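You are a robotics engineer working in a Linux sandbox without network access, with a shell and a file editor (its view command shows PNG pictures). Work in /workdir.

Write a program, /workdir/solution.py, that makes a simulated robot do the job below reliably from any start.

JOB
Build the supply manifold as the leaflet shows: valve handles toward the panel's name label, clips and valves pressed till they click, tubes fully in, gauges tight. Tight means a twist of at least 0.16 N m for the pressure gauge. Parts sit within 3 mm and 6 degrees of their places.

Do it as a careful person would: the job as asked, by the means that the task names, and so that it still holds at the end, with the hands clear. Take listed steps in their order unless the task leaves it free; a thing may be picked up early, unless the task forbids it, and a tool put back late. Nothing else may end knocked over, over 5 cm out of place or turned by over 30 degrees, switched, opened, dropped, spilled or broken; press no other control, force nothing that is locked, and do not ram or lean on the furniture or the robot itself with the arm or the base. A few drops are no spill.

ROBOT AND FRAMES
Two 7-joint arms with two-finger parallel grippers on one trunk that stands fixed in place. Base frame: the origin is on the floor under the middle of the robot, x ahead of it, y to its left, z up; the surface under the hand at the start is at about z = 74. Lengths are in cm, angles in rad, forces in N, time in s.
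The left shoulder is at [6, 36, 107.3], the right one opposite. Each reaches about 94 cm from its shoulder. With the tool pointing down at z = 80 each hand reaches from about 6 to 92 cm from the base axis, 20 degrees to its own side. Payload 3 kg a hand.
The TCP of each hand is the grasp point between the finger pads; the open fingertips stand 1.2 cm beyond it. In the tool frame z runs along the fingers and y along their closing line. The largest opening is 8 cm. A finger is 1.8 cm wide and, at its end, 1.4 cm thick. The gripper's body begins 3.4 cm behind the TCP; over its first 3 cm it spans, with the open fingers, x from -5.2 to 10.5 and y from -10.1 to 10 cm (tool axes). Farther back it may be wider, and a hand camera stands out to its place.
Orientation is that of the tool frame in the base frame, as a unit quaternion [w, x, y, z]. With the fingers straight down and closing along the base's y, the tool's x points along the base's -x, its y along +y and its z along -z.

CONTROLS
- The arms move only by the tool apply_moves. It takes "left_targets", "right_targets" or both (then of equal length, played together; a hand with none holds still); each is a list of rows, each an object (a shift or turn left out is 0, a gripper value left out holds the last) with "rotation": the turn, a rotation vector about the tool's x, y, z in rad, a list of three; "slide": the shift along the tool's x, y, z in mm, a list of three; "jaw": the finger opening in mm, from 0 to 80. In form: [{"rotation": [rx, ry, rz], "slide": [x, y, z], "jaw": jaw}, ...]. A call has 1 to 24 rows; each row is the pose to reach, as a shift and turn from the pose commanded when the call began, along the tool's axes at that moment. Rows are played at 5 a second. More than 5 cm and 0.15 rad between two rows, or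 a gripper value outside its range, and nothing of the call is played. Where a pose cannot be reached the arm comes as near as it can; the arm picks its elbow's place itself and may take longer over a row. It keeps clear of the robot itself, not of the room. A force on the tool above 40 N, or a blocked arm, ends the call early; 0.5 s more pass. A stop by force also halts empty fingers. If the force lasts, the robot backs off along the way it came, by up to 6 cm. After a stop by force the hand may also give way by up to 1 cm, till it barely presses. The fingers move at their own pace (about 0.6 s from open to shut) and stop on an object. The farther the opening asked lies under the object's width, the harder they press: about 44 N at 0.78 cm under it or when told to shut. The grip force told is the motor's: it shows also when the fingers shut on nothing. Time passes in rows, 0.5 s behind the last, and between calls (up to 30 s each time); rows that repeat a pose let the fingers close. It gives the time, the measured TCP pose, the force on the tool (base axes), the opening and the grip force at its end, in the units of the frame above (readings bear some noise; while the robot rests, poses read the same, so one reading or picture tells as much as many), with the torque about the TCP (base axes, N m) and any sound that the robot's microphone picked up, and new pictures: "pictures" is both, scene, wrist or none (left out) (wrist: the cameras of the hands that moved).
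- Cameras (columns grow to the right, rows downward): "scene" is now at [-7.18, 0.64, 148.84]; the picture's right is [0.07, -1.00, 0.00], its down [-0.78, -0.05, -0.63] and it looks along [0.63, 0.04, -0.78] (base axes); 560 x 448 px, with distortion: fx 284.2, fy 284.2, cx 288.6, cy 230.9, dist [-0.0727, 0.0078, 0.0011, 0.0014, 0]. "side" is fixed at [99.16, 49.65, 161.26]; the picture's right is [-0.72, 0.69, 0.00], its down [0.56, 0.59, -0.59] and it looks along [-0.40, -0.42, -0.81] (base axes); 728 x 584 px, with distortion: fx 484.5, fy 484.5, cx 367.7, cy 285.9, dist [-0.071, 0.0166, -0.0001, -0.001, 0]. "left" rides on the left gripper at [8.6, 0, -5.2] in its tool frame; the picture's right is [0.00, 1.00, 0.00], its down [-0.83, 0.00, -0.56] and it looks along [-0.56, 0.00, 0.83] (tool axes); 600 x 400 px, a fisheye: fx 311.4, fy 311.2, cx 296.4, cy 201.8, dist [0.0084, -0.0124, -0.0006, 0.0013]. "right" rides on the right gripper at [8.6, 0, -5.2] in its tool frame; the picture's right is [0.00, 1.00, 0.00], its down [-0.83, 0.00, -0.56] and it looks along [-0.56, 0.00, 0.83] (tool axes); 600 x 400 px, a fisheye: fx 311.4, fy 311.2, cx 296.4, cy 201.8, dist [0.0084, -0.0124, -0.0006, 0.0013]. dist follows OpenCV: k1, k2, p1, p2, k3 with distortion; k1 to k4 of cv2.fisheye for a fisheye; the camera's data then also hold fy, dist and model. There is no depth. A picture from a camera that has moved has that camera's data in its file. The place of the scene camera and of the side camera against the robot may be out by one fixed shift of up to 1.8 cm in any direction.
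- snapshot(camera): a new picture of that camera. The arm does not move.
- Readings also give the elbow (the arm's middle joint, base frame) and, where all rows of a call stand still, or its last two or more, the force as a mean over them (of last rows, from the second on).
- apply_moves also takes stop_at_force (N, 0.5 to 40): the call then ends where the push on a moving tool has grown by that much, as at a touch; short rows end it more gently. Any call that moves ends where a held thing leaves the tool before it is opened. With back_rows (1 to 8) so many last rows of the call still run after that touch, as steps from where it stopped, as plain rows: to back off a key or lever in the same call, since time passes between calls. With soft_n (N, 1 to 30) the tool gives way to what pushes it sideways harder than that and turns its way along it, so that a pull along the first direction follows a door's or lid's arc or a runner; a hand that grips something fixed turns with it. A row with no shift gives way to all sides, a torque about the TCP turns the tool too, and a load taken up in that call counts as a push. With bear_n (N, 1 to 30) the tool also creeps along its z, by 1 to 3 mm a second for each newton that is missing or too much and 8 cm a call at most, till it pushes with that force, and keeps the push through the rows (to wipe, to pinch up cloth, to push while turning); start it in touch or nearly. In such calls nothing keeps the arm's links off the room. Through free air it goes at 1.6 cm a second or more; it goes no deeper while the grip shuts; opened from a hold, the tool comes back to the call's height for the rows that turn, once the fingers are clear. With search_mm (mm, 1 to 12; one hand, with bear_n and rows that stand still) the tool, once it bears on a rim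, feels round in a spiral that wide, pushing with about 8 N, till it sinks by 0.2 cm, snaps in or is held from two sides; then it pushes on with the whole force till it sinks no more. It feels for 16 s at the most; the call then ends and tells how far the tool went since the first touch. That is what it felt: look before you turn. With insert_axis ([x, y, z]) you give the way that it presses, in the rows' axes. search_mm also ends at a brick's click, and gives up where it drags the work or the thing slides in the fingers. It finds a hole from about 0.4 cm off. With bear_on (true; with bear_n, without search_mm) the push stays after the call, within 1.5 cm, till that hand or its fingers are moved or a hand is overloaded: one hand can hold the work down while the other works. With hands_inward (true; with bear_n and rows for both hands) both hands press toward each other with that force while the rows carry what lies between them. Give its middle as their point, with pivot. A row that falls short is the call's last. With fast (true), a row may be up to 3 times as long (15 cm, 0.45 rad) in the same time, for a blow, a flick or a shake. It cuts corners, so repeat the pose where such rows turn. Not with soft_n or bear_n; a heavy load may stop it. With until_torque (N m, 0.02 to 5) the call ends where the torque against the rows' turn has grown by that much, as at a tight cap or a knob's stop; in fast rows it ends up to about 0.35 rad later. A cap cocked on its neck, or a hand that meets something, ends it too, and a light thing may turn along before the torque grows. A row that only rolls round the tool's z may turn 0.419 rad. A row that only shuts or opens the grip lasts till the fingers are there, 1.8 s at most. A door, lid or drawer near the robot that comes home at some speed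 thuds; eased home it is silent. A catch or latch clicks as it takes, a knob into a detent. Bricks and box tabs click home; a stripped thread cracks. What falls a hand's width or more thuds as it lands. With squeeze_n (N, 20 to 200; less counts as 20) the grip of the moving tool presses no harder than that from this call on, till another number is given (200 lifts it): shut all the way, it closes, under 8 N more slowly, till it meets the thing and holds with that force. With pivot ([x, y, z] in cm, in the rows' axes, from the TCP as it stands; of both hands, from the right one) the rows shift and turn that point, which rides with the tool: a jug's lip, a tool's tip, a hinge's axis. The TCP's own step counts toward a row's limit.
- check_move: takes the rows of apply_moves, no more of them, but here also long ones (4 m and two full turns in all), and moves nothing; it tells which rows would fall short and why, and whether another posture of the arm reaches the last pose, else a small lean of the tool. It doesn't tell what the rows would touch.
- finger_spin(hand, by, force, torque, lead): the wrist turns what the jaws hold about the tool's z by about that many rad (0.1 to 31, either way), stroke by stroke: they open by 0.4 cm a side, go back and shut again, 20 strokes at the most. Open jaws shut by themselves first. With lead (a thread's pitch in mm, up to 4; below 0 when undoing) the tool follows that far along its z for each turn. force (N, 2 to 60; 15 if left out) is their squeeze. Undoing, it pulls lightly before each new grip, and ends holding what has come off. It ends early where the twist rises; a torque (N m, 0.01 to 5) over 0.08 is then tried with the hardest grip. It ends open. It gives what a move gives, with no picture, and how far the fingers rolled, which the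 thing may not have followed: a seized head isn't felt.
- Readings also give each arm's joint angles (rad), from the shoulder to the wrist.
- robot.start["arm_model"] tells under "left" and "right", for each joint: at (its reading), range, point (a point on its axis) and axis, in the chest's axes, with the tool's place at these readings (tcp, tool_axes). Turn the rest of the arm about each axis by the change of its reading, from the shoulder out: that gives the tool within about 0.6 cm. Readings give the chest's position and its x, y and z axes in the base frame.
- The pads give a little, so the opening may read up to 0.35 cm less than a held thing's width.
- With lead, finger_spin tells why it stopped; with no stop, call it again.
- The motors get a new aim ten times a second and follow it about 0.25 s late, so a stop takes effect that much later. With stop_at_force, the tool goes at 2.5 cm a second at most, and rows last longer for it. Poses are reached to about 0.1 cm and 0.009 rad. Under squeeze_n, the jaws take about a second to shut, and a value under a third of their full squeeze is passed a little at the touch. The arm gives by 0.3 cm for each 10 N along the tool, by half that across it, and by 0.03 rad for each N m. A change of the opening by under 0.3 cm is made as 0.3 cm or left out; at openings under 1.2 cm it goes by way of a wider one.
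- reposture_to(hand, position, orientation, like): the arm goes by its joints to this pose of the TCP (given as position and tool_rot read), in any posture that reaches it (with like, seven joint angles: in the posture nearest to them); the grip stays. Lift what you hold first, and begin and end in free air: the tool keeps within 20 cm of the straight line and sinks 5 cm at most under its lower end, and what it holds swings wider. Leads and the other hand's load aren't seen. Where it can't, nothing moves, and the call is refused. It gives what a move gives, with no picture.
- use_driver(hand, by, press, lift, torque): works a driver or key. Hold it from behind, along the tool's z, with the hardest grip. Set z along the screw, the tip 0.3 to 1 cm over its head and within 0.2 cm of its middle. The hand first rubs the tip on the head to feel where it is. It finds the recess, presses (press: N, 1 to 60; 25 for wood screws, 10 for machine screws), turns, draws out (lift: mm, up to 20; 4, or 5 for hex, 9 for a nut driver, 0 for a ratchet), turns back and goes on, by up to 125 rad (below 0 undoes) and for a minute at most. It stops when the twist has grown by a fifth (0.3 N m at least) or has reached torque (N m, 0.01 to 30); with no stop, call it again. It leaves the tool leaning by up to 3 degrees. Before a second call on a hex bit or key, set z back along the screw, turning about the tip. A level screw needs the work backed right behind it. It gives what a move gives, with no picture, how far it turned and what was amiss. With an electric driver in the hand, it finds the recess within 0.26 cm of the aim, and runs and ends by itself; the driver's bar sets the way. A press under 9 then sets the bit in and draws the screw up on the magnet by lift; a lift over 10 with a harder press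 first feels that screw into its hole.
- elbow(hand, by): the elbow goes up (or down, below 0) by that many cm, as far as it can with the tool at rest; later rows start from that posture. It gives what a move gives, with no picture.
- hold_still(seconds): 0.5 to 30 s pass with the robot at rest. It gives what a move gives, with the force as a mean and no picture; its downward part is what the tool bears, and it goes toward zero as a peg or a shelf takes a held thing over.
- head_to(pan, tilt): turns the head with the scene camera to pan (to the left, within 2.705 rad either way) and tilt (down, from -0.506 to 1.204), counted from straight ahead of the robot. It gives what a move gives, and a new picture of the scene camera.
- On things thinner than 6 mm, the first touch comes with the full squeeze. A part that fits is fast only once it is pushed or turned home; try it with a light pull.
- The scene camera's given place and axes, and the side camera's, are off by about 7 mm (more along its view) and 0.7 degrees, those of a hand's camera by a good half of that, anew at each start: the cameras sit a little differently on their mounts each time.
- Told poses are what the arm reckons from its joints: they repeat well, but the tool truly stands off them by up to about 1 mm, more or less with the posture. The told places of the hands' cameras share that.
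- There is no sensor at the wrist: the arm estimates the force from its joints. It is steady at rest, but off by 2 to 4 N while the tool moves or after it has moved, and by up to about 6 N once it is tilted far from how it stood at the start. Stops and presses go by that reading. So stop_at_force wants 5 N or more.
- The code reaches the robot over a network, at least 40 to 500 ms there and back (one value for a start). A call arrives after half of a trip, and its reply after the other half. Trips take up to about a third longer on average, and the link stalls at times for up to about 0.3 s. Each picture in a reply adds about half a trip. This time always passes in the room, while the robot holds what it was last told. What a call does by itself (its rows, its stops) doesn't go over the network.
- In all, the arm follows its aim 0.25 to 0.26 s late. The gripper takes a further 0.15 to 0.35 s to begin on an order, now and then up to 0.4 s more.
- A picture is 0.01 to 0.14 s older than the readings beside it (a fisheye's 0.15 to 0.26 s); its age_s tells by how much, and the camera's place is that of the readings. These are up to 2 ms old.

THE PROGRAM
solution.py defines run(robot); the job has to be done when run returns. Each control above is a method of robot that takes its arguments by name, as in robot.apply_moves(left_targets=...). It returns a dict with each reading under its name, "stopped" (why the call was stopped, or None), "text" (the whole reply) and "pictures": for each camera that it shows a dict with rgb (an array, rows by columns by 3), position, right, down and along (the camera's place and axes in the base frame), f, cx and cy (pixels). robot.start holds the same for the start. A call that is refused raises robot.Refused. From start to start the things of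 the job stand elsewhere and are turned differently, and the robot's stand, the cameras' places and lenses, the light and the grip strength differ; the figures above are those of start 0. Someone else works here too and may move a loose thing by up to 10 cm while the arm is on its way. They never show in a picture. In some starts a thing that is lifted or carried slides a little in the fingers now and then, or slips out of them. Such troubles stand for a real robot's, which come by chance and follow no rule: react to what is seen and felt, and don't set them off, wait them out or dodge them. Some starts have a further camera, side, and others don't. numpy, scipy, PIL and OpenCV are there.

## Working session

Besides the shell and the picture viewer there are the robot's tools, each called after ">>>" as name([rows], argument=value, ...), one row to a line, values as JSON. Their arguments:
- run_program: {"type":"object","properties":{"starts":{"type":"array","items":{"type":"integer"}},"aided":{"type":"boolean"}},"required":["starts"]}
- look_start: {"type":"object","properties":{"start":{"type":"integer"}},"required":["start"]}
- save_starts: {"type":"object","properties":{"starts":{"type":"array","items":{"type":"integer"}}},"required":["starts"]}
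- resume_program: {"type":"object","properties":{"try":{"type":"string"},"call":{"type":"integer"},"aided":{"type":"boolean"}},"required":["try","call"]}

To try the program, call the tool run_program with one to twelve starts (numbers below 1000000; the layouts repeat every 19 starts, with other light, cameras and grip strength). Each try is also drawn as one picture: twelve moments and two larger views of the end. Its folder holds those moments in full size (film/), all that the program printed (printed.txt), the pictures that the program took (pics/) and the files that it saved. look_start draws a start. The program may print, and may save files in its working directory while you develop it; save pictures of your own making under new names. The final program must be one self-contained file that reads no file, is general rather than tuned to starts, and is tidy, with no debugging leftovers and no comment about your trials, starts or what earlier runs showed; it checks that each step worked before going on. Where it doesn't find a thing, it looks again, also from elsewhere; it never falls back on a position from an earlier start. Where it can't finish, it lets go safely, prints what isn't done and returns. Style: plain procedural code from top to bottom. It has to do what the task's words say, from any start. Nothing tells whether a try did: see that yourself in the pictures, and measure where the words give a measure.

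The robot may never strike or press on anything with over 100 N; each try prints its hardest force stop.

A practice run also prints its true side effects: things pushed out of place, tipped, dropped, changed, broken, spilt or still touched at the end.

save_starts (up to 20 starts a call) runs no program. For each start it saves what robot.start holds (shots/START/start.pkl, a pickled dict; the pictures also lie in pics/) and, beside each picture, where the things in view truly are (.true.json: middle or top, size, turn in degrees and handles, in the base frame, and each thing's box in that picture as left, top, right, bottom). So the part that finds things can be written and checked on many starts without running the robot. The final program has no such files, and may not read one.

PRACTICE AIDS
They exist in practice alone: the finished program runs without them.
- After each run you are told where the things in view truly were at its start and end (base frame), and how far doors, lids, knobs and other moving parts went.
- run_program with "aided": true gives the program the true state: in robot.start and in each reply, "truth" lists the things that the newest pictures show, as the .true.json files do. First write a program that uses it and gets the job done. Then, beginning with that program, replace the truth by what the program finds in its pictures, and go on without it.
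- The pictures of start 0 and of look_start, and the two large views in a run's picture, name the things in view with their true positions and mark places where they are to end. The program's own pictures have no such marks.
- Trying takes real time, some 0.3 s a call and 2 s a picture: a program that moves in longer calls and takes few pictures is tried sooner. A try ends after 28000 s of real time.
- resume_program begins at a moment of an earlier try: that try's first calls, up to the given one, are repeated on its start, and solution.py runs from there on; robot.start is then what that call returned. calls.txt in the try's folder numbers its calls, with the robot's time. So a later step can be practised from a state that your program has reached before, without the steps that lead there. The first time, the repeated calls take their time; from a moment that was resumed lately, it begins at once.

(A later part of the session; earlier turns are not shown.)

```bash
cd /workdir; ls; wc -l src/*
```

```text
G.json
a.txt
alldet.sh
allmock.sh
allplan.sh
b.txt
base.py
build.py
crop.py
det
det.py
dev.py
e.py
e1.py
e2.py
e3.py
e3b.py
e3lib.py
e4.py
ed.py
fit.pkl
fitshape.py
kin_test.py
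la.npy
labels.py
lb.npy
lib.py
mock.py
montage.py
mv.py
old_x_dev.py
pics
ps.txt
rep.py
runs
s9.pkl
shots
solution.py
src
src_016
src_018
start0
t.py
t1.py
t10.py
t11.py
t12.py
t13.py
t14.py
t15.py
t16.py
t17.py
t18.py
t19.py
t2.py
t20.py
t21.py
t22.py
t23.py
t24.py
t25.py
t26.py
t3.py
t4.py
t5.py
t6.py
t7.py
t8.py
t8b.py
t9.py
train.py
v
   114 src/a_head.py
    74 src/b_kin.py
   198 src/c_shapes.py
   302 src/d_move.py
   292 src/e_see.py
   301 src/f_find.py
   298 src/g_grasp.py
   313 src/h_look.py
   396 src/i_work.py
   113 src/x_dev.py
  2401 total
```

```bash
cd /workdir; cat src/a_head.py src/b_kin.py src/c_shapes.py
```

```text
"""Builds the supply manifold with two arms and their hand cameras.

Lengths are in cm and angles in rad. A pose is a 4 x 4 matrix; most helpers also take stacks of them.
"""
import functools
import itertools
import math
from types import SimpleNamespace

import cv2
import numpy as np
from scipy import ndimage
from scipy.linalg import block_diag
from scipy.spatial.distance import cdist
from scipy.spatial.transform import Rotation

ARMS = ("left", "right")
OTHER = {"left": "right", "right": "left"}
SIDE = {"left": 1.0, "right": -1.0}
X, Y, Z = np.eye(3)

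state = SimpleNamespace()


class Setback(Exception):
    """A step did not work out; the caller may look again and retry it."""


def among(thing, things):
    return any(thing is other for other in things)


# ---------------------------------------------------------------- poses

def norm(v):
    return np.linalg.norm(v, axis=-1)


def unit(v):
    v = np.asarray(v, float)
    return v / np.maximum(norm(v), 1e-12)[..., None]


def pose(position=(0, 0, 0), rotation=np.eye(3)):
    position, rotation = np.asarray(position, float), np.asarray(rotation, float)
    out = np.zeros(np.broadcast_shapes(position.shape[:-1], rotation.shape[:-2]) + (4, 4))
    out[..., :3, :3], out[..., :3, 3], out[..., 3, 3] = rotation, position, 1.0
    return out


def shift(x=0.0, y=0.0, z=0.0):
    return pose(np.stack(np.broadcast_arrays(x, y, z), -1))


def spin(vector):
    """The pose that turns by a rotation vector."""
    vector = np.asarray(vector, float)
    matrix = Rotation.from_rotvec(vector.reshape(-1, 3)).as_matrix()
    return pose(rotation=matrix.reshape(vector.shape + (3,)))


def turn(axis, angle):
    return spin(np.asarray(angle, float)[..., None] * axis)


def turn_vector(poses):
    vector = Rotation.from_matrix(poses[..., :3, :3].reshape(-1, 3, 3)).as_rotvec()
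    return vector.reshape(poses.shape[:-2] + (3,))


def inverse(poses):
    back = np.swapaxes(poses[..., :3, :3], -1, -2)
    return pose(-(back @ poses[..., :3, 3:])[..., 0], back)


def place(poses, points):
    """Points (n, 3) carried by a pose, or by each of a stack of poses."""
    return np.asarray(points, float) @ np.swapaxes(poses[..., :3, :3], -1, -2) + poses[..., None, :3, 3]


def frame(position, z_axis, x_hint):
    z_axis = unit(z_axis)
    y_axis = unit(np.cross(z_axis, x_hint))
    return pose(position, np.stack(np.broadcast_arrays(np.cross(y_axis, z_axis), y_axis, z_axis), -1))


def moved(poses, offset):
    """Poses shifted along the base's axes."""
    return pose(poses[..., :3, 3] + offset, poses[..., :3, :3])


def gap(first, second):
    """Distance and angle between poses."""
    step = inverse(first) @ second
    return norm(step[..., :3, 3]), norm(turn_vector(step))


def blend(first, second, shares):
    step = inverse(first) @ second
    shares = np.asarray(shares, float)[:, None]
    return first @ moved(spin(shares * turn_vector(step)), shares * step[:3, 3])


def combinations(*choices):
    """All products of one pose from each stack, in order."""
    out = np.eye(4)[None]
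    for stack in choices:
        out = (out[:, None] @ np.reshape(stack, (1, -1, 4, 4))).reshape(-1, 4, 4)
    return out


DOWN = turn(Y, math.pi)


# ---------------------------------------------------------------- the arms' kinematics

def read_arm_model(arm):
    told = state.reply["arm_model"][arm]
    chest = pose(state.reply["chest position"], np.transpose(state.reply["chest axes"]))
    axes = unit(np.array(told["axis"]) @ chest[:3, :3].T)
    cross = np.array([np.cross(np.eye(3), axis) for axis in axes])
    tool = chest @ frame(told["tcp"], told["tool_axes"][2], told["tool_axes"][0])
    return SimpleNamespace(at=np.array(told["at"]), limits=np.array(told["range"]), axes=axes, cross=cross,
                           points=place(chest, told["point"]), tool=tool)


def forward(arm, angles):
    """Tool poses, Jacobians and joint centres for a stack of joint angles."""
    model = state.model[arm]
    change = (angles - model.at)[..., None, None]
    turns = np.eye(3) + np.sin(change) * model.cross + (1 - np.cos(change)) * (model.cross @ model.cross)
    links = pose(model.points - (turns @ model.points[..., None])[..., 0], turns)
    for joint in range(1, 7):
        links[:, joint] = links[:, joint - 1] @ links[:, joint]
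    axes = (links[..., :3, :3] @ model.axes[..., None])[..., 0]
    centres = (links[..., :3, :3] @ model.points[..., None])[..., 0] + links[..., :3, 3]
    tool = links[:, 6] @ model.tool
    jacobian = np.concatenate([np.cross(axes, tool[:, None, :3, 3] - centres) / 30, axes], -1)
    return tool, np.swapaxes(jacobian, 1, 2), centres


def track(arm, angles, goals, rounds, free=np.ones(7)):
    """Least joint motion toward the goals, as the arm makes it. Gives the angles and what is missed."""
    for done in range(rounds + 1):
        tool, jacobian, _ = forward(arm, angles)
        error = np.concatenate([(goals[:, :3, 3] - tool[:, :3, 3]) / 30, turn_vector(goals @ inverse(tool))], 1)
        if done == rounds:
            return angles, norm(error) * 30
        jacobian = jacobian * free
        across = np.swapaxes(jacobian, 1, 2)
        step = (across @ np.linalg.solve(jacobian @ across + 2e-4 * np.eye(6), error[..., None]))[..., 0]
        angles = angles + step / np.maximum(1.0, np.abs(step).max(1, keepdims=True) / 0.5)


def joint_room(arm, angles):
    """How far the tightest joint is from its end; a stretched elbow counts as an end."""
    low, high = state.model[arm].limits.T
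    return np.minimum(np.minimum(angles - low, high - angles).min(-1), angles[..., 3] - 0.62)


def posture(arm, goals):
    """Elbow-up joint angles for the goals, and their room to the joints' ends (below 0: out of reach)."""
    model = state.model[arm]
    ahead = goals[:, :3, 3] - 15 * goals[:, :3, 2] - model.points[0]
    angles = np.tile([0.0, 0.2, 0.0, 2.0, 0.0, 1.0, -0.8], (len(goals), 1))
    angles[:, 0] = np.arctan2(ahead[:, 1], ahead[:, 0]) * model.axes[0, 2]
    tool = forward(arm, angles)[0]
    swing = np.cross(tool[:, :3, 2], goals[:, :3, 2])
    swing = unit(swing) * np.arctan2(norm(swing), (tool[:, :3, 2] * goals[:, :3, 2]).sum(1))[:, None]
    roll = turn_vector(inverse(spin(swing) @ tool) @ goals)[:, 2]
    angles[:, 6] += roll * np.sign(model.axes[6] @ model.tool[:3, 2])
    angles, missed = track(arm, angles, goals, 10, free=np.array([1, 1, 0, 1, 1, 1, 1.0]))
    middle = model.limits[6].mean()
    angles[:, 6] = (angles[:, 6] - middle + math.pi) % (2 * math.pi) - math.pi + middle
    return angles, np.where(missed < 0.05, joint_room(arm, angles), -1.0)


def follow(arm, start, paths):
    """Joint angles along a stack of tool paths, and each path's least room to the joints' ends."""
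    angles = np.broadcast_to(start, (len(paths), 7))
    trail, room = [], np.full(len(paths), np.inf)
    for index in range(paths.shape[1]):
        angles, missed = track(arm, angles, paths[:, index], 2)
        room = np.minimum(room, np.where(missed < 0.3, joint_room(arm, angles), -1.0))
        trail.append(angles)
    return np.stack(trail, 1), room


# ---------------------------------------------------------------- shapes of the parts and of the hand

COLOURS = ("green", "wood", "brass", "copper", "red", "blue", "black", "white", "other")
SOLID = np.dtype([("pose", float, (4, 4)), ("half", float, 3), ("round", bool), ("colour", int)])

TABLE = 74.0
BOARD, PANEL = 0.9, 1.85
ROW = {"red": 5.0, "blue": -3.8}
SADDLE, PIN = 12.2, 2.06
STUBS, NIPPLE = (-8.4, -3.0, 2.4), 8.0
LEAN = 0.52
PEG, PEGS = 0.45, np.array([(x, y, 0) for x in (4, -2) for y in (-10.5, -3.5, 3.5)] + [(-0.4, 11, 0)])


def box(centre, size, colour="other", turned=np.eye(4)):
    return shift(*centre) @ turned, np.array(size) / 2, False, COLOURS.index(colour)


def rod(centre, radius, length, colour="other", turned=np.eye(4)):
    return shift(*centre) @ turned, (radius, radius, length / 2), True, COLOURS.index(colour)


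def panel_shape(colour):
    solids = [box((0, 0, PANEL / 2), (32.85, 18.85, PANEL), "wood"), box((0, -8.5, PANEL), (12, 1.4, 0.04), "white")]
    for colour, row in ROW.items():
        solids.append(box((0, row - 2.8, PANEL), (7, 1.6, 0.04), colour))
        for end in (-1, 1):
            solids.append(box((end * SADDLE, row, 2.24), (2.0, 5.6, 0.78), colour))
            solids.append(box((end * 14.51, row, 2.95), (0.76, 2.38, 2.2), colour))
            for side in (-1, 1):
                solids.append(rod((end * SADDLE, row + side * PIN, 4.1), 0.49, 2.94, colour))
                solids.append(rod((end * SADDLE, row + side * PIN, 6.13), 0.27, 1.14))
    return solids


def board_shape(colour):
    return [box((0, 0, BOARD / 2), (23.85, 29.85, BOARD), "wood")]


def leaflet_shape(colour):
    return [box((0, 0, 15), (0.3, 42, 30), "white")]


def header_shape(colour):
    solids = [box((0, 0, 0), (26.3, 2.9, 2.9), "brass"), rod((NIPPLE, 0, 2.15), 0.6, 1.4, "brass")]
    solids += [box((end * 13.55, 0, 0), (0.8, 2.75, 2.75), colour) for end in (-1, 1)]
    for along in STUBS:
        solids += [rod((along, 0, 1.67), 1.22, 0.45, "brass"), rod((along, 0, 2.83), 0.77, 1.88, "copper"),
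                   rod((along, 0, 3.78), 0.59, 0.04, "black")]
    return solids


def clip_shape(colour):
    return [box((0, 0, 0), (1.8, 5.8, 1.18), "black")]


def gauge_shape(colour):
    return [rod((0, 0, 1.03), 2.08, 1.68, "black"), rod((0, 0, 2.04), 1.87, 0.34, "black"),
            rod((0, 0, 2.22), 1.82, 0.04, "white"), rod((0, 0, -0.98), 1.04, 2.35, "brass")]


def valve_shape(colour):
    return [rod((0, 0, 0), 1.3, 5.2, "brass"), rod((0, 0, 0), 1.38, 1.8, "brass"), rod((0, 0, 2.78), 1.25, 0.36, "black"),
            rod((0, 0, -2.78), 1.25, 0.36, "black"), rod((0, -1.7, 0), 0.38, 0.8, "brass", turn(X, math.pi / 2)),
            box((0, -2.35, 0), (0.85, 0.6, 3.25), colour)]


def tube_shape(colour):
    return [rod((0, 0, 0), 0.79, 7.5, colour)]


SHAPES = {"panel": panel_shape, "board": board_shape, "leaflet": leaflet_shape, "header": header_shape,
          "clip": clip_shape, "gauge": gauge_shape, "valve": valve_shape, "tube": tube_shape}

PARTS = ("header", "tube", "gauge", "valve", "clip")
ROUND = turn(Z, np.arange(24) * math.pi / 12)
SYMMETRIES = {"header": ROUND[:1], "clip": ROUND[::12], "gauge": ROUND, "valve": ROUND[:1], "tube": ROUND}

# These parts look alike either way up, but are made to go on one way only.
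REVERSIBLE, FLIP = ("clip", "valve", "tube"), turn(Y, math.pi)


def either_way_up(kind):
    return np.array([np.eye(4), FLIP][:1 + (kind in REVERSIBLE)])


PALM = np.array([box((0, 0, -4.9), (4.4, 20.6, 3.0)), box((0, 0, -9.0), (6.0, 20.8, 5.2)),
                 box((-4.0, 0, -6.5), (2.5, 3.4, 4.0)), box((9.3, 0, -6.4), (2.6, 2.6, 2.6), turned=turn(Y, -0.6)),
                 box((5.6, 0, -8.0), (7.0, 1.0, 1.0), turned=turn(Y, -0.4)), box((0, 0, -13.5), (6.4, 19, 4.4)),
                 rod((0, 0, -19), 4.6, 16)], SOLID)


def finger_shape(opening):
    solids = []
    for side in (-1, 1):
        solids += [box((0, side * (opening / 2 + 0.73), 0.3), (1.8, 1.46, 1.8)),
                   box((0, side * (opening / 2 + 1.4), -1.1), (2.0, 1.4, 1.0)),
                   box((0, side * (opening / 2 + 1.7), -2.5), (2.1, 1.9, 1.8))]
    return np.array(solids, SOLID)


def placed(where, solids, grown=0.0):
    solids = solids.copy()
    solids["pose"] = where @ solids["pose"]
    solids["half"] += grown
    return solids


def surface(solids, spacing):
    """Points on the solids' surfaces, edges included."""
    points = []
    for solid in solids:
        half = solid["half"]
        ticks = [np.linspace(-reach, reach, 1 + math.ceil(2 * reach / spacing)) for reach in half]
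        if solid["round"]:
            rings = [(half[0], z) for z in ticks[2]]
            rings += [(radius, end * half[2]) for radius in ticks[0][:-1] if radius >= 0 for end in (-1, 1)]
            own = np.array([(radius * math.cos(angle), radius * math.sin(angle), z) for radius, z in rings
                            for angle in np.linspace(0, 2 * math.pi, 2 + int(7 * radius / spacing))[:-1]])
        else:
            own = np.stack(np.meshgrid(*ticks), -1).reshape(-1, 3)
            own = own[(np.abs(own) > half - 1e-9).any(1)]
        points.append(place(solid["pose"], own))
    return np.concatenate(points)


def distance_to(solids, points):
    """Distance from points (..., 3) to the nearest solid; below 0 inside."""
    flat, back = np.float32(points).reshape(-1, 3).T, np.float32(inverse(solids["pose"]))
    own = np.abs(back[:, :3, :3] @ flat + back[:, :3, 3:])
    own[solids["round"], 0], own[solids["round"], 1] = np.hypot(*own[solids["round"], :2].swapaxes(0, 1)), 0
    beyond = own - np.float32(solids["half"])[..., None]
    distances = np.sqrt((np.maximum(beyond, 0) ** 2).sum(1)) + np.minimum(beyond.max(1), 0)
    return distances.min(0).reshape(np.shape(points)[:-1])


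def cast(solids, origins, rays):
    """For unit rays: the distance to the first solid that each meets, and its index (-1: none)."""
    origins = np.broadcast_to(origins, rays.shape)
    centres = solids["pose"][:, :3, 3]
    ahead = rays @ centres.T - (rays * origins).sum(1)[:, None]
    apart = (centres ** 2).sum(1) - 2 * origins @ centres.T + (origins ** 2).sum(1)[:, None] - ahead ** 2
    ray, index = np.nonzero(apart < (solids["half"] ** 2).sum(1))
    axes, half, is_round = solids["pose"][index, :3, :3], solids["half"][index], solids["round"][index]
    start = np.einsum("ni,nij->nj", origins[ray] - centres[index], axes)
    way = np.einsum("ni,nij->nj", rays[ray], axes) + 1e-12
    middle, reach = -start / way, half / np.abs(way)
    slope = (way[:, :2] ** 2).sum(1)
    closest = -(start[:, :2] * way[:, :2]).sum(1) / slope
    inside = (half[:, 0] ** 2 - ((start[:, :2] + closest[:, None] * way[:, :2]) ** 2).sum(1)) / slope
    middle[is_round, :2] = closest[is_round, None]
    reach[is_round, :2] = (np.sign(inside) * np.sqrt(np.abs(inside)))[is_round, None]
    enter, leave = (middle - reach).max(1), (middle + reach).min(1)
    hits = np.nonzero((enter < leave) & (enter > 0))[0]
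    hits = hits[np.argsort(-enter[hits])]
    depth, first = np.full(len(rays), np.inf), np.full(len(rays), -1)
    depth[ray[hits]], first[ray[hits]] = enter[hits], index[hits]
    return depth, first


def rims(solids, spacing):
    """Points on the solids' sharp edges, with the edge's direction, its two faces' normals and its solid."""
    found, owners = [], []
    for index, solid in enumerate(solids):
        half, own = solid["half"], []
        if solid["round"]:
            for angle in np.linspace(0, 2 * math.pi, max(12, int(6.3 * half[0] / spacing)), endpoint=False):
                out = math.cos(angle) * X + math.sin(angle) * Y
                own += [(half * (out + cap), np.cross(Z, out), out, cap) for cap in (Z, -Z)]
        else:
            for along, first, second in ((X, Y, Z), (Y, Z, X), (Z, X, Y)):
                count = round(2 * half @ along / spacing)
                for step, one, two in itertools.product(range(count), (first, -first), (second, -second)):
                    own.append((half * (along * ((2 * step + 1) / count - 1) + one + two), along, one, two))
        own = np.reshape(own, (-1, 4, 3)) @ solid["pose"][:3, :3].T
        own[:, 0] += solid["pose"][:3, 3]
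        found.append(own)
        owners += [index] * len(own)
    return np.concatenate(found), np.array(owners)


@functools.lru_cache(None)
def shape_of(kind, colour):
    solids = np.array(SHAPES[kind](colour), SOLID)
    size = (norm(solids["pose"][:, :3, 3]) + norm(solids["half"])).max()
    spacing = 0.25 if size < 8 else 0.5
    return dict(solids=solids, size=size, spacing=spacing, rims=rims(solids, spacing),
                dense=surface(solids, 0.18), points=surface(solids, 2 * spacing))


def new_thing(kind, colour, where):
    return SimpleNamespace(kind=kind, colour=colour, pose=where, mounted=False, top_known=False,
                           **shape_of(kind, colour))


PALM_POINTS = np.concatenate([surface(PALM[:5], 0.8), surface(PALM[5:], 1.5)])
```

```bash
cd /workdir; cat src/d_move.py
```

```text
# ---------------------------------------------------------------- free space

CELL, CORNER, CELLS = 0.2, np.array([10.0, -90.0]), (600, 900)
MARGINS, WALL = (0.1, 0.3, 0.6, 1.0, 2.0), 200


def cells_of(points):
    return tuple(np.clip((points[..., axis] - CORNER[axis]) / CELL, 0, CELLS[axis] - 1).astype(int) for axis in (0, 1))


def disc(radius):
    span = np.arange(-math.ceil(radius), math.ceil(radius) + 1)
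    return (np.hypot(span[:, None], span) <= radius + 0.01).astype(np.uint8)


def height_map(without=()):
    """The height of everything known to stand on the table."""
    heights = state.ground.copy()
    for thing in standing():
        if not among(thing, without):
            points = place(thing.pose, thing.dense)
            np.maximum.at(heights, cells_of(points), points[:, 2].astype(np.float32))
    return heights


def obstacles(without=()):
    """Height maps, widened by each of the margins."""
    heights = height_map(without)
    return [cv2.dilate(heights, disc(margin / CELL)) for margin in MARGINS]


def room_around(maps, poses, points, above=1.0):
    """The widest margin that the points keep at each pose; `above` scales its upright part."""
    room = np.zeros(len(poses))
    for first in range(0, len(poses), 500):
        part = np.float32(poses[first:first + 500, :3])
        there = (part[..., :3] @ np.float32(points).T + part[..., 3:]).swapaxes(1, 2)
        rows, columns = cells_of(there)
        cells, alive = rows * CELLS[1] + columns, np.arange(len(there))
        for margin, heights in zip(MARGINS, maps):
            alive = alive[(there[alive, :, 2] - heights.take(cells[alive])).min(1) > above * margin + 0.05]
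            room[first + alive] = margin
    return room


# Balls that cover an arm: the joint that each hangs on, its radius, and its offsets along the joints' axes.
LINKS = [(0, 6.5, {1: -6}), (0, 6.5, {1: 6}), (0, 6.5, {2: 12}), (0, 6.5, {2: 22}), (3, 6.5, {3: -6}), (3, 6.5, {3: 6}),
         (5, 6.5, {4: -32}), (5, 6.5, {4: -24}), (5, 5, {4: -17, 5: 6}), (5, 4.5, {4: -9, 5: 8}), (5, 6, {5: 7}),
         (5, 5.5, {}), (6, 5, {6: -15}), (6, 5, {6: -7})]
LINK_JOINTS, LINK_RADII = (np.array([link[column] for link in LINKS]) for column in (0, 1))
LINK_OFFSETS = np.array([[offsets.get(joint, 0) for joint in range(7)] for _, _, offsets in LINKS])
HAND_BALLS = np.array([(0, -6, -7), (0, 6, -7), (6, 0, -6), (0, 0, -2), (0, 4, -14), (0, 0, -21)])
UNDERSIDE = unit([(*around[:2, 0], -slope) for slope in (0.2, 1.2) for around in ROUND[::3]] + [-Z])


def link_balls(arm, angles):
    """Centres of the balls along an arm; the arms are each other's mirror image."""
    _, jacobian, centres = forward(arm, angles)
    return centres[:, LINK_JOINTS] - SIDE[arm] * LINK_OFFSETS @ np.swapaxes(jacobian[:, 3:], 1, 2)


def links_room(maps, arm, angles):
    """How far an arm's links keep from the walls and above what is on the table."""
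    balls = link_balls(arm, angles)
    walls = ((state.back, state.left) - balls[..., :2]).min(2) - LINK_RADII
    points = balls[:, 6:, None] + (LINK_RADII[6:, None, None] + 1) * UNDERSIDE
    heights = maps[-1][cells_of(points)]
    return np.minimum(walls.min(1) - 3, (points[..., 2] - heights * (heights < WALL)).min((1, 2)) - 2)


def arms_apart(arm, angles, other_angles):
    """The distance between the arms, and between each arm and the other's hand."""
    own, other = (np.concatenate([link_balls(which, at), place(forward(which, at)[0], HAND_BALLS)], 1)
                  for which, at in ((arm, angles), (OTHER[arm], other_angles)))
    radii = np.append(LINK_RADII, [5.5] * len(HAND_BALLS))
    gaps = norm(own[:, :, None] - other[:, None]) - radii[:, None] - radii
    gaps[:, len(LINKS):, len(LINKS):] = np.inf
    return gaps.min((1, 2))


# ---------------------------------------------------------------- moving

def tool_pose(arm):
    w, x, y, z = state.reply[f"{arm}_tool_rot"]
    return pose(state.reply[f"{arm}_position"], Rotation.from_quat([x, y, z, w]).as_matrix())


def joints(arm):
    return np.array(state.reply[f"{arm}_joint angles"])


def opening(arm):
    return state.reply[f"{arm}_opening"]


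def force(arm):
    return np.array(state.reply[f"{arm}_wrist_force"])


def command(control, **arguments):
    try:
        state.reply = getattr(state.robot, control)(**arguments)
    except state.robot.Refused as refusal:
        raise Setback(f"{control} was refused: {refusal}")
    state.clicks += "snap" in state.reply["text"]
    for arm, hold in state.holds.items():
        hold.thing.pose = tool_pose(arm) @ inverse(hold.grasp)
    return state.reply


def rows_for(arm, path, jaw=None):
    steps = inverse(tool_pose(arm)) @ path
    grip = {} if jaw is None else {"jaw": float(np.clip(jaw * 10, 0, 80))}
    return [{"rotation": rotation.tolist(), "slide": (step[:3, 3] * 10).tolist(), **grip}
            for step, rotation in zip(steps, turn_vector(steps))]


def play(arm, path, jaw=None, **options):
    return command("apply_moves", **{f"{arm}_targets": rows_for(arm, np.asarray(path), jaw)}, **options)


def paced(corners, pace):
    """Poses through the corners, at most `pace` cm apart and with a like limit on their turn."""
    distances, angles = gap(corners[:-1], corners[1:])
    marks = np.concatenate([[0], np.cumsum(np.maximum(distances / pace, angles / min(0.125, pace * 0.05)) + 1e-6)])
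    path = []
    for mark in np.linspace(0, marks[-1], 1 + math.ceil(marks[-1]))[1:]:
        leg = min(np.searchsorted(marks, mark) - 1, len(corners) - 2)
        path.append(blend(corners[leg], corners[leg + 1], [(mark - marks[leg]) / (marks[leg + 1] - marks[leg])])[0])


def failure(arm, where, message):
    """The setback of a hand at a pose; such poses are shunned from now on."""
    state.failed.append((arm, where))
    return Setback(message)


def ill_luck(arm, tools):
    """The cost of the failures that a hand has met with near each pose."""
    return sum(2.5 * (norm(tools[:, :2, 3] - where[:2, 3]) < 5) * (gap(where, tools)[1] < 0.5)
               for which, where in state.failed if which == arm)


def glide(arm, corners, pace=2.0, jaw=None, **options):
    """Moves through the given poses and checks that the tool got there."""
    path = paced(np.concatenate([tool_pose(arm)[None], np.reshape(corners, (-1, 4, 4))]), pace)
    for leg in np.array_split(path, math.ceil(len(path) / 20)):
        reply = play(arm, np.concatenate([leg, leg[-1:]]), jaw, **options)
        if not reply["stopped"] and norm(force(arm)) < 14 and 0.2 < gap(tool_pose(arm), leg[-1])[0] < 2:
            reply = play(arm, [leg[-1]] * 2, jaw, **options)
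        distance, angle = gap(tool_pose(arm), leg[-1])
        if reply["stopped"] or distance > 0.6 or angle > 0.04:
            raise failure(arm, path[-1], f"the {arm} hand did not get to its aim ({reply['stopped'] or 'it fell short'})")


def set_jaws(arm, width, **options):
    play(arm, [tool_pose(arm)] * 5, width, **options)


def carried_points(arm):
    points = [PALM_POINTS[::3], surface(finger_shape(opening(arm)), 1.0)]
    if arm in state.holds:
        hold = state.holds[arm]
        points.append(place(inverse(hold.grasp), hold.thing.points[::2]))
    return np.concatenate(points)


def carried_solids(arm, tool):
    load = [placed(tool @ inverse(hold.grasp), hold.thing.solids) for which, hold in state.holds.items() if which == arm]
    return np.concatenate([hand_solids(tool, opening(arm), False)] + load)


def lines(arm, goal, goal_angles, winding=False):
    """Ways to the goal, the best first: up, across with the wrist's natural turn, and down."""
    start, angles = tool_pose(arm), joints(arm)
    shares = np.linspace(0, 1, 25)[:, None]
    turning = forward(arm, angles + shares * (goal_angles - angles))[0]
    turning[0], turning[-1] = start, goal
    inward = unit((state.model[arm].points[0] - (start[:3, 3] + goal[:3, 3]) / 2) * [1, 1, 0])
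    shapes = [(height, height, *bulge * inward) for height in (0, 84, 88, 93, 98, 104, 111) for bulge in (0, 8, -10)]
    if winding:
        shapes = np.random.default_rng(len(state.failed)).uniform((78, 78, -20, -20, 0), (112, 112, 20, 20, 15), (80, 5))
    paths = []
    for first, last, *bulge in shapes:
        ends = [np.append(end[:2, 3], max(end[2, 3], height)) for end, height in ((start, first), (goal, last))]
        across = pose(ends[0] + shares * (ends[1] - ends[0]) + np.sin(math.pi * shares) * bulge, turning[:, :3, :3])
        paths.append(np.concatenate([blend(start, across[0], LEG), across[1:-1], blend(across[-1], goal, LEG)]))
    paths = np.array(paths)
    trails, rooms = follow(arm, angles, paths)
    drifts = np.abs(trails[:, -1] - goal_angles).max(1)
    costs = gap(paths[:, :-1], paths[:, 1:])[0].sum(1) + 30 * np.maximum(drifts - 0.3, 0)
    usable = (rooms > 0.03) & (joint_room(arm, trails[:, -1]) > 0.05) & (drifts < (2 if winding else 0.9))
    return [SimpleNamespace(path=paths[index], trail=trails[index], by_joints=False)
            for index in np.argsort(costs, kind="stable") if usable[index]]


def swings(arm, goal, goal_angles):
    """Ways to the goal, the lowest first: up, or up and away from the shoulder; across by the joints; and down."""
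    ends = []
    for tool, angles in ((tool_pose(arm), joints(arm)), (goal, goal_angles)):
        outward = unit((tool[:3, 3] - state.model[arm].points[0]) * [1, 1, 0])
        rises = np.outer([0, 4, 8, 13, 19, 26], Z).tolist() + np.outer([8, 16], Z + 0.5 * outward).tolist()
        paths = moved(tool, np.array(rises)[:, None] * LEG[:, None])
        trails, rooms = follow(arm, angles, paths)
        ends.append([(rise[2], path, trail) for rise, path, trail, room in zip(rises, paths, trails, rooms)
                     if room > min(0.03, joint_room(arm, angles) - 0.01)])
    for (_, up, rising), (_, down, falling) in sorted(itertools.product(*ends), key=lambda pair: pair[0][0] + pair[1][0]):
        middle = np.linspace(rising[-1], falling[-1], 25)
        yield SimpleNamespace(path=np.concatenate([up, forward(arm, middle)[0], down[::-1]]),
                              trail=np.concatenate([rising, middle, falling[::-1]]), by_joints=True)


LEG, ALOFT = np.linspace(0, 1, 6), 134
ROUTES = (lines, swings, functools.partial(lines, winding=True))


def clear_of_other(arm, way, other_angles):
    """Whether an arm that goes this way keeps away from the other one, or at least comes no nearer."""
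    apart = arms_apart(arm, way.trail, other_angles[None])
    other_hand = carried_solids(OTHER[arm], forward(OTHER[arm], other_angles[None])[0][0])
    hands = distance_to(other_hand, place(way.path, carried_points(arm)[::3])).min(1)
    return apart.min() > min(4.0, apart[0] - 0.3) and hands.min() > min(3.0, hands[0] - 0.3)


def plan_travel(arm, goal, maps, routes=ROUTES, other_angles=None):
    """The first clear way to the goal, or None. The margin round the hand may shrink only right over the way's ends."""
    angles, room = posture(arm, goal[None])
    points = carried_points(arm)
    for way in (way for route in routes if room[0] > 0.03 for way in route(arm, goal, angles[0])):
        fine, links = paced(way.path, 1.2), links_room(maps, arm, way.trail)
        aside = np.min([norm(fine[:, :2, 3] - end[:2, 3]) + gap(fine, end)[1] * 10 for end in way.path[[0, -1]]], 0)
        if (links.min() > min(0, links[0] - 0.3) and (room_around(maps, fine, points) >= np.minimum(aside - 0.2, 2)).all()
                and clear_of_other(arm, way, joints(OTHER[arm]) if other_angles is None else other_angles)):
            return way
    return None


def swing(arm, angles):
    """Takes an arm to a posture by its joints, in short steps so that it keeps to the straight way there."""
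    for like in np.linspace(joints(arm), angles, 1 + math.ceil(np.abs(angles - joints(arm)).max() / 0.6))[1:]:
        tool = forward(arm, like[None])[0][0]
        x, y, z, w = Rotation.from_matrix(tool[:3, :3]).as_quat().tolist()
        reply = command("reposture_to", hand=arm, position=tool[:3, 3].tolist(), orientation=[w, x, y, z], like=like.tolist())
        if reply["stopped"]:
            raise failure(arm, tool, f"the {arm} arm was stopped ({reply['stopped']})")


def straighten_elbow(arm, maps):
    """Gives an arm whose elbow has drifted aside its upright posture again, where there is room for that."""
    here = tool_pose(arm)
    angles, room = posture(arm, here[None])
    trail = np.linspace(joints(arm), angles[0], 20)
    elbows = forward(arm, trail[[0, -1]])[2][:, 3]
    if room[0] > 0.03 and (np.abs(trail[-1] - trail[0]).max() > 0.35 or norm(elbows[1] - elbows[0]) > 5):
        way, links = SimpleNamespace(path=forward(arm, trail)[0], trail=trail), links_room(maps, arm, trail)
        if (room_around(maps, way.path, carried_points(arm)).min() >= 2 and gap(here, way.path)[0].max() < 8
                and links.min() > min(0, links[0] - 0.3) and clear_of_other(arm, way, joints(OTHER[arm]))):
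            swing(arm, angles[0])


def go(arm, way, maps, jaw=None):
    pace = 3.0 if arm in state.holds else 4.0
    if way.by_joints:
        glide(arm, way.path[len(LEG) - 1], pace)
        swing(arm, way.trail[-len(LEG)])
    glide(arm, way.path[-1] if way.by_joints else way.path, pace, jaw)
    straighten_elbow(arm, maps)


def rest_pose(arm, height=110):
    return shift(37, SIDE[arm] * 36, height) @ DOWN


def find_way(arm, goal, maps):
    """A clear way to the goal, or None; the other hand makes way for it if it holds nothing."""
    other = OTHER[arm]
    for routes in (ROUTES[:1], ROUTES[1:]):
        way = plan_travel(arm, goal, maps, routes)
        for aside in () if other in state.holds else (rest_pose(other), rest_pose(other, ALOFT)):
            if not way and plan_travel(arm, goal, maps, routes, posture(other, aside[None])[0][0]):
                retreat = plan_travel(other, aside, maps)
                if retreat:
                    go(other, retreat, maps)
                    way = plan_travel(arm, goal, maps, routes)
        if way:
            return way
    return None


def travel(arm, goal, jaw=None):
    """Takes the hand through free air to the goal, by way of the open middle if need be."""
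    maps = obstacles()
    straighten_elbow(arm, maps)
    way = find_way(arm, goal, maps)
    detour = not way and find_way(arm, shift(52, SIDE[arm] * 22, 102) @ DOWN, maps)
    if detour:
        go(arm, detour, maps)
        way = find_way(arm, goal, maps)
    if not way:
        raise failure(arm, goal, f"no clear way for the {arm} hand")
    go(arm, way, maps, jaw)
```

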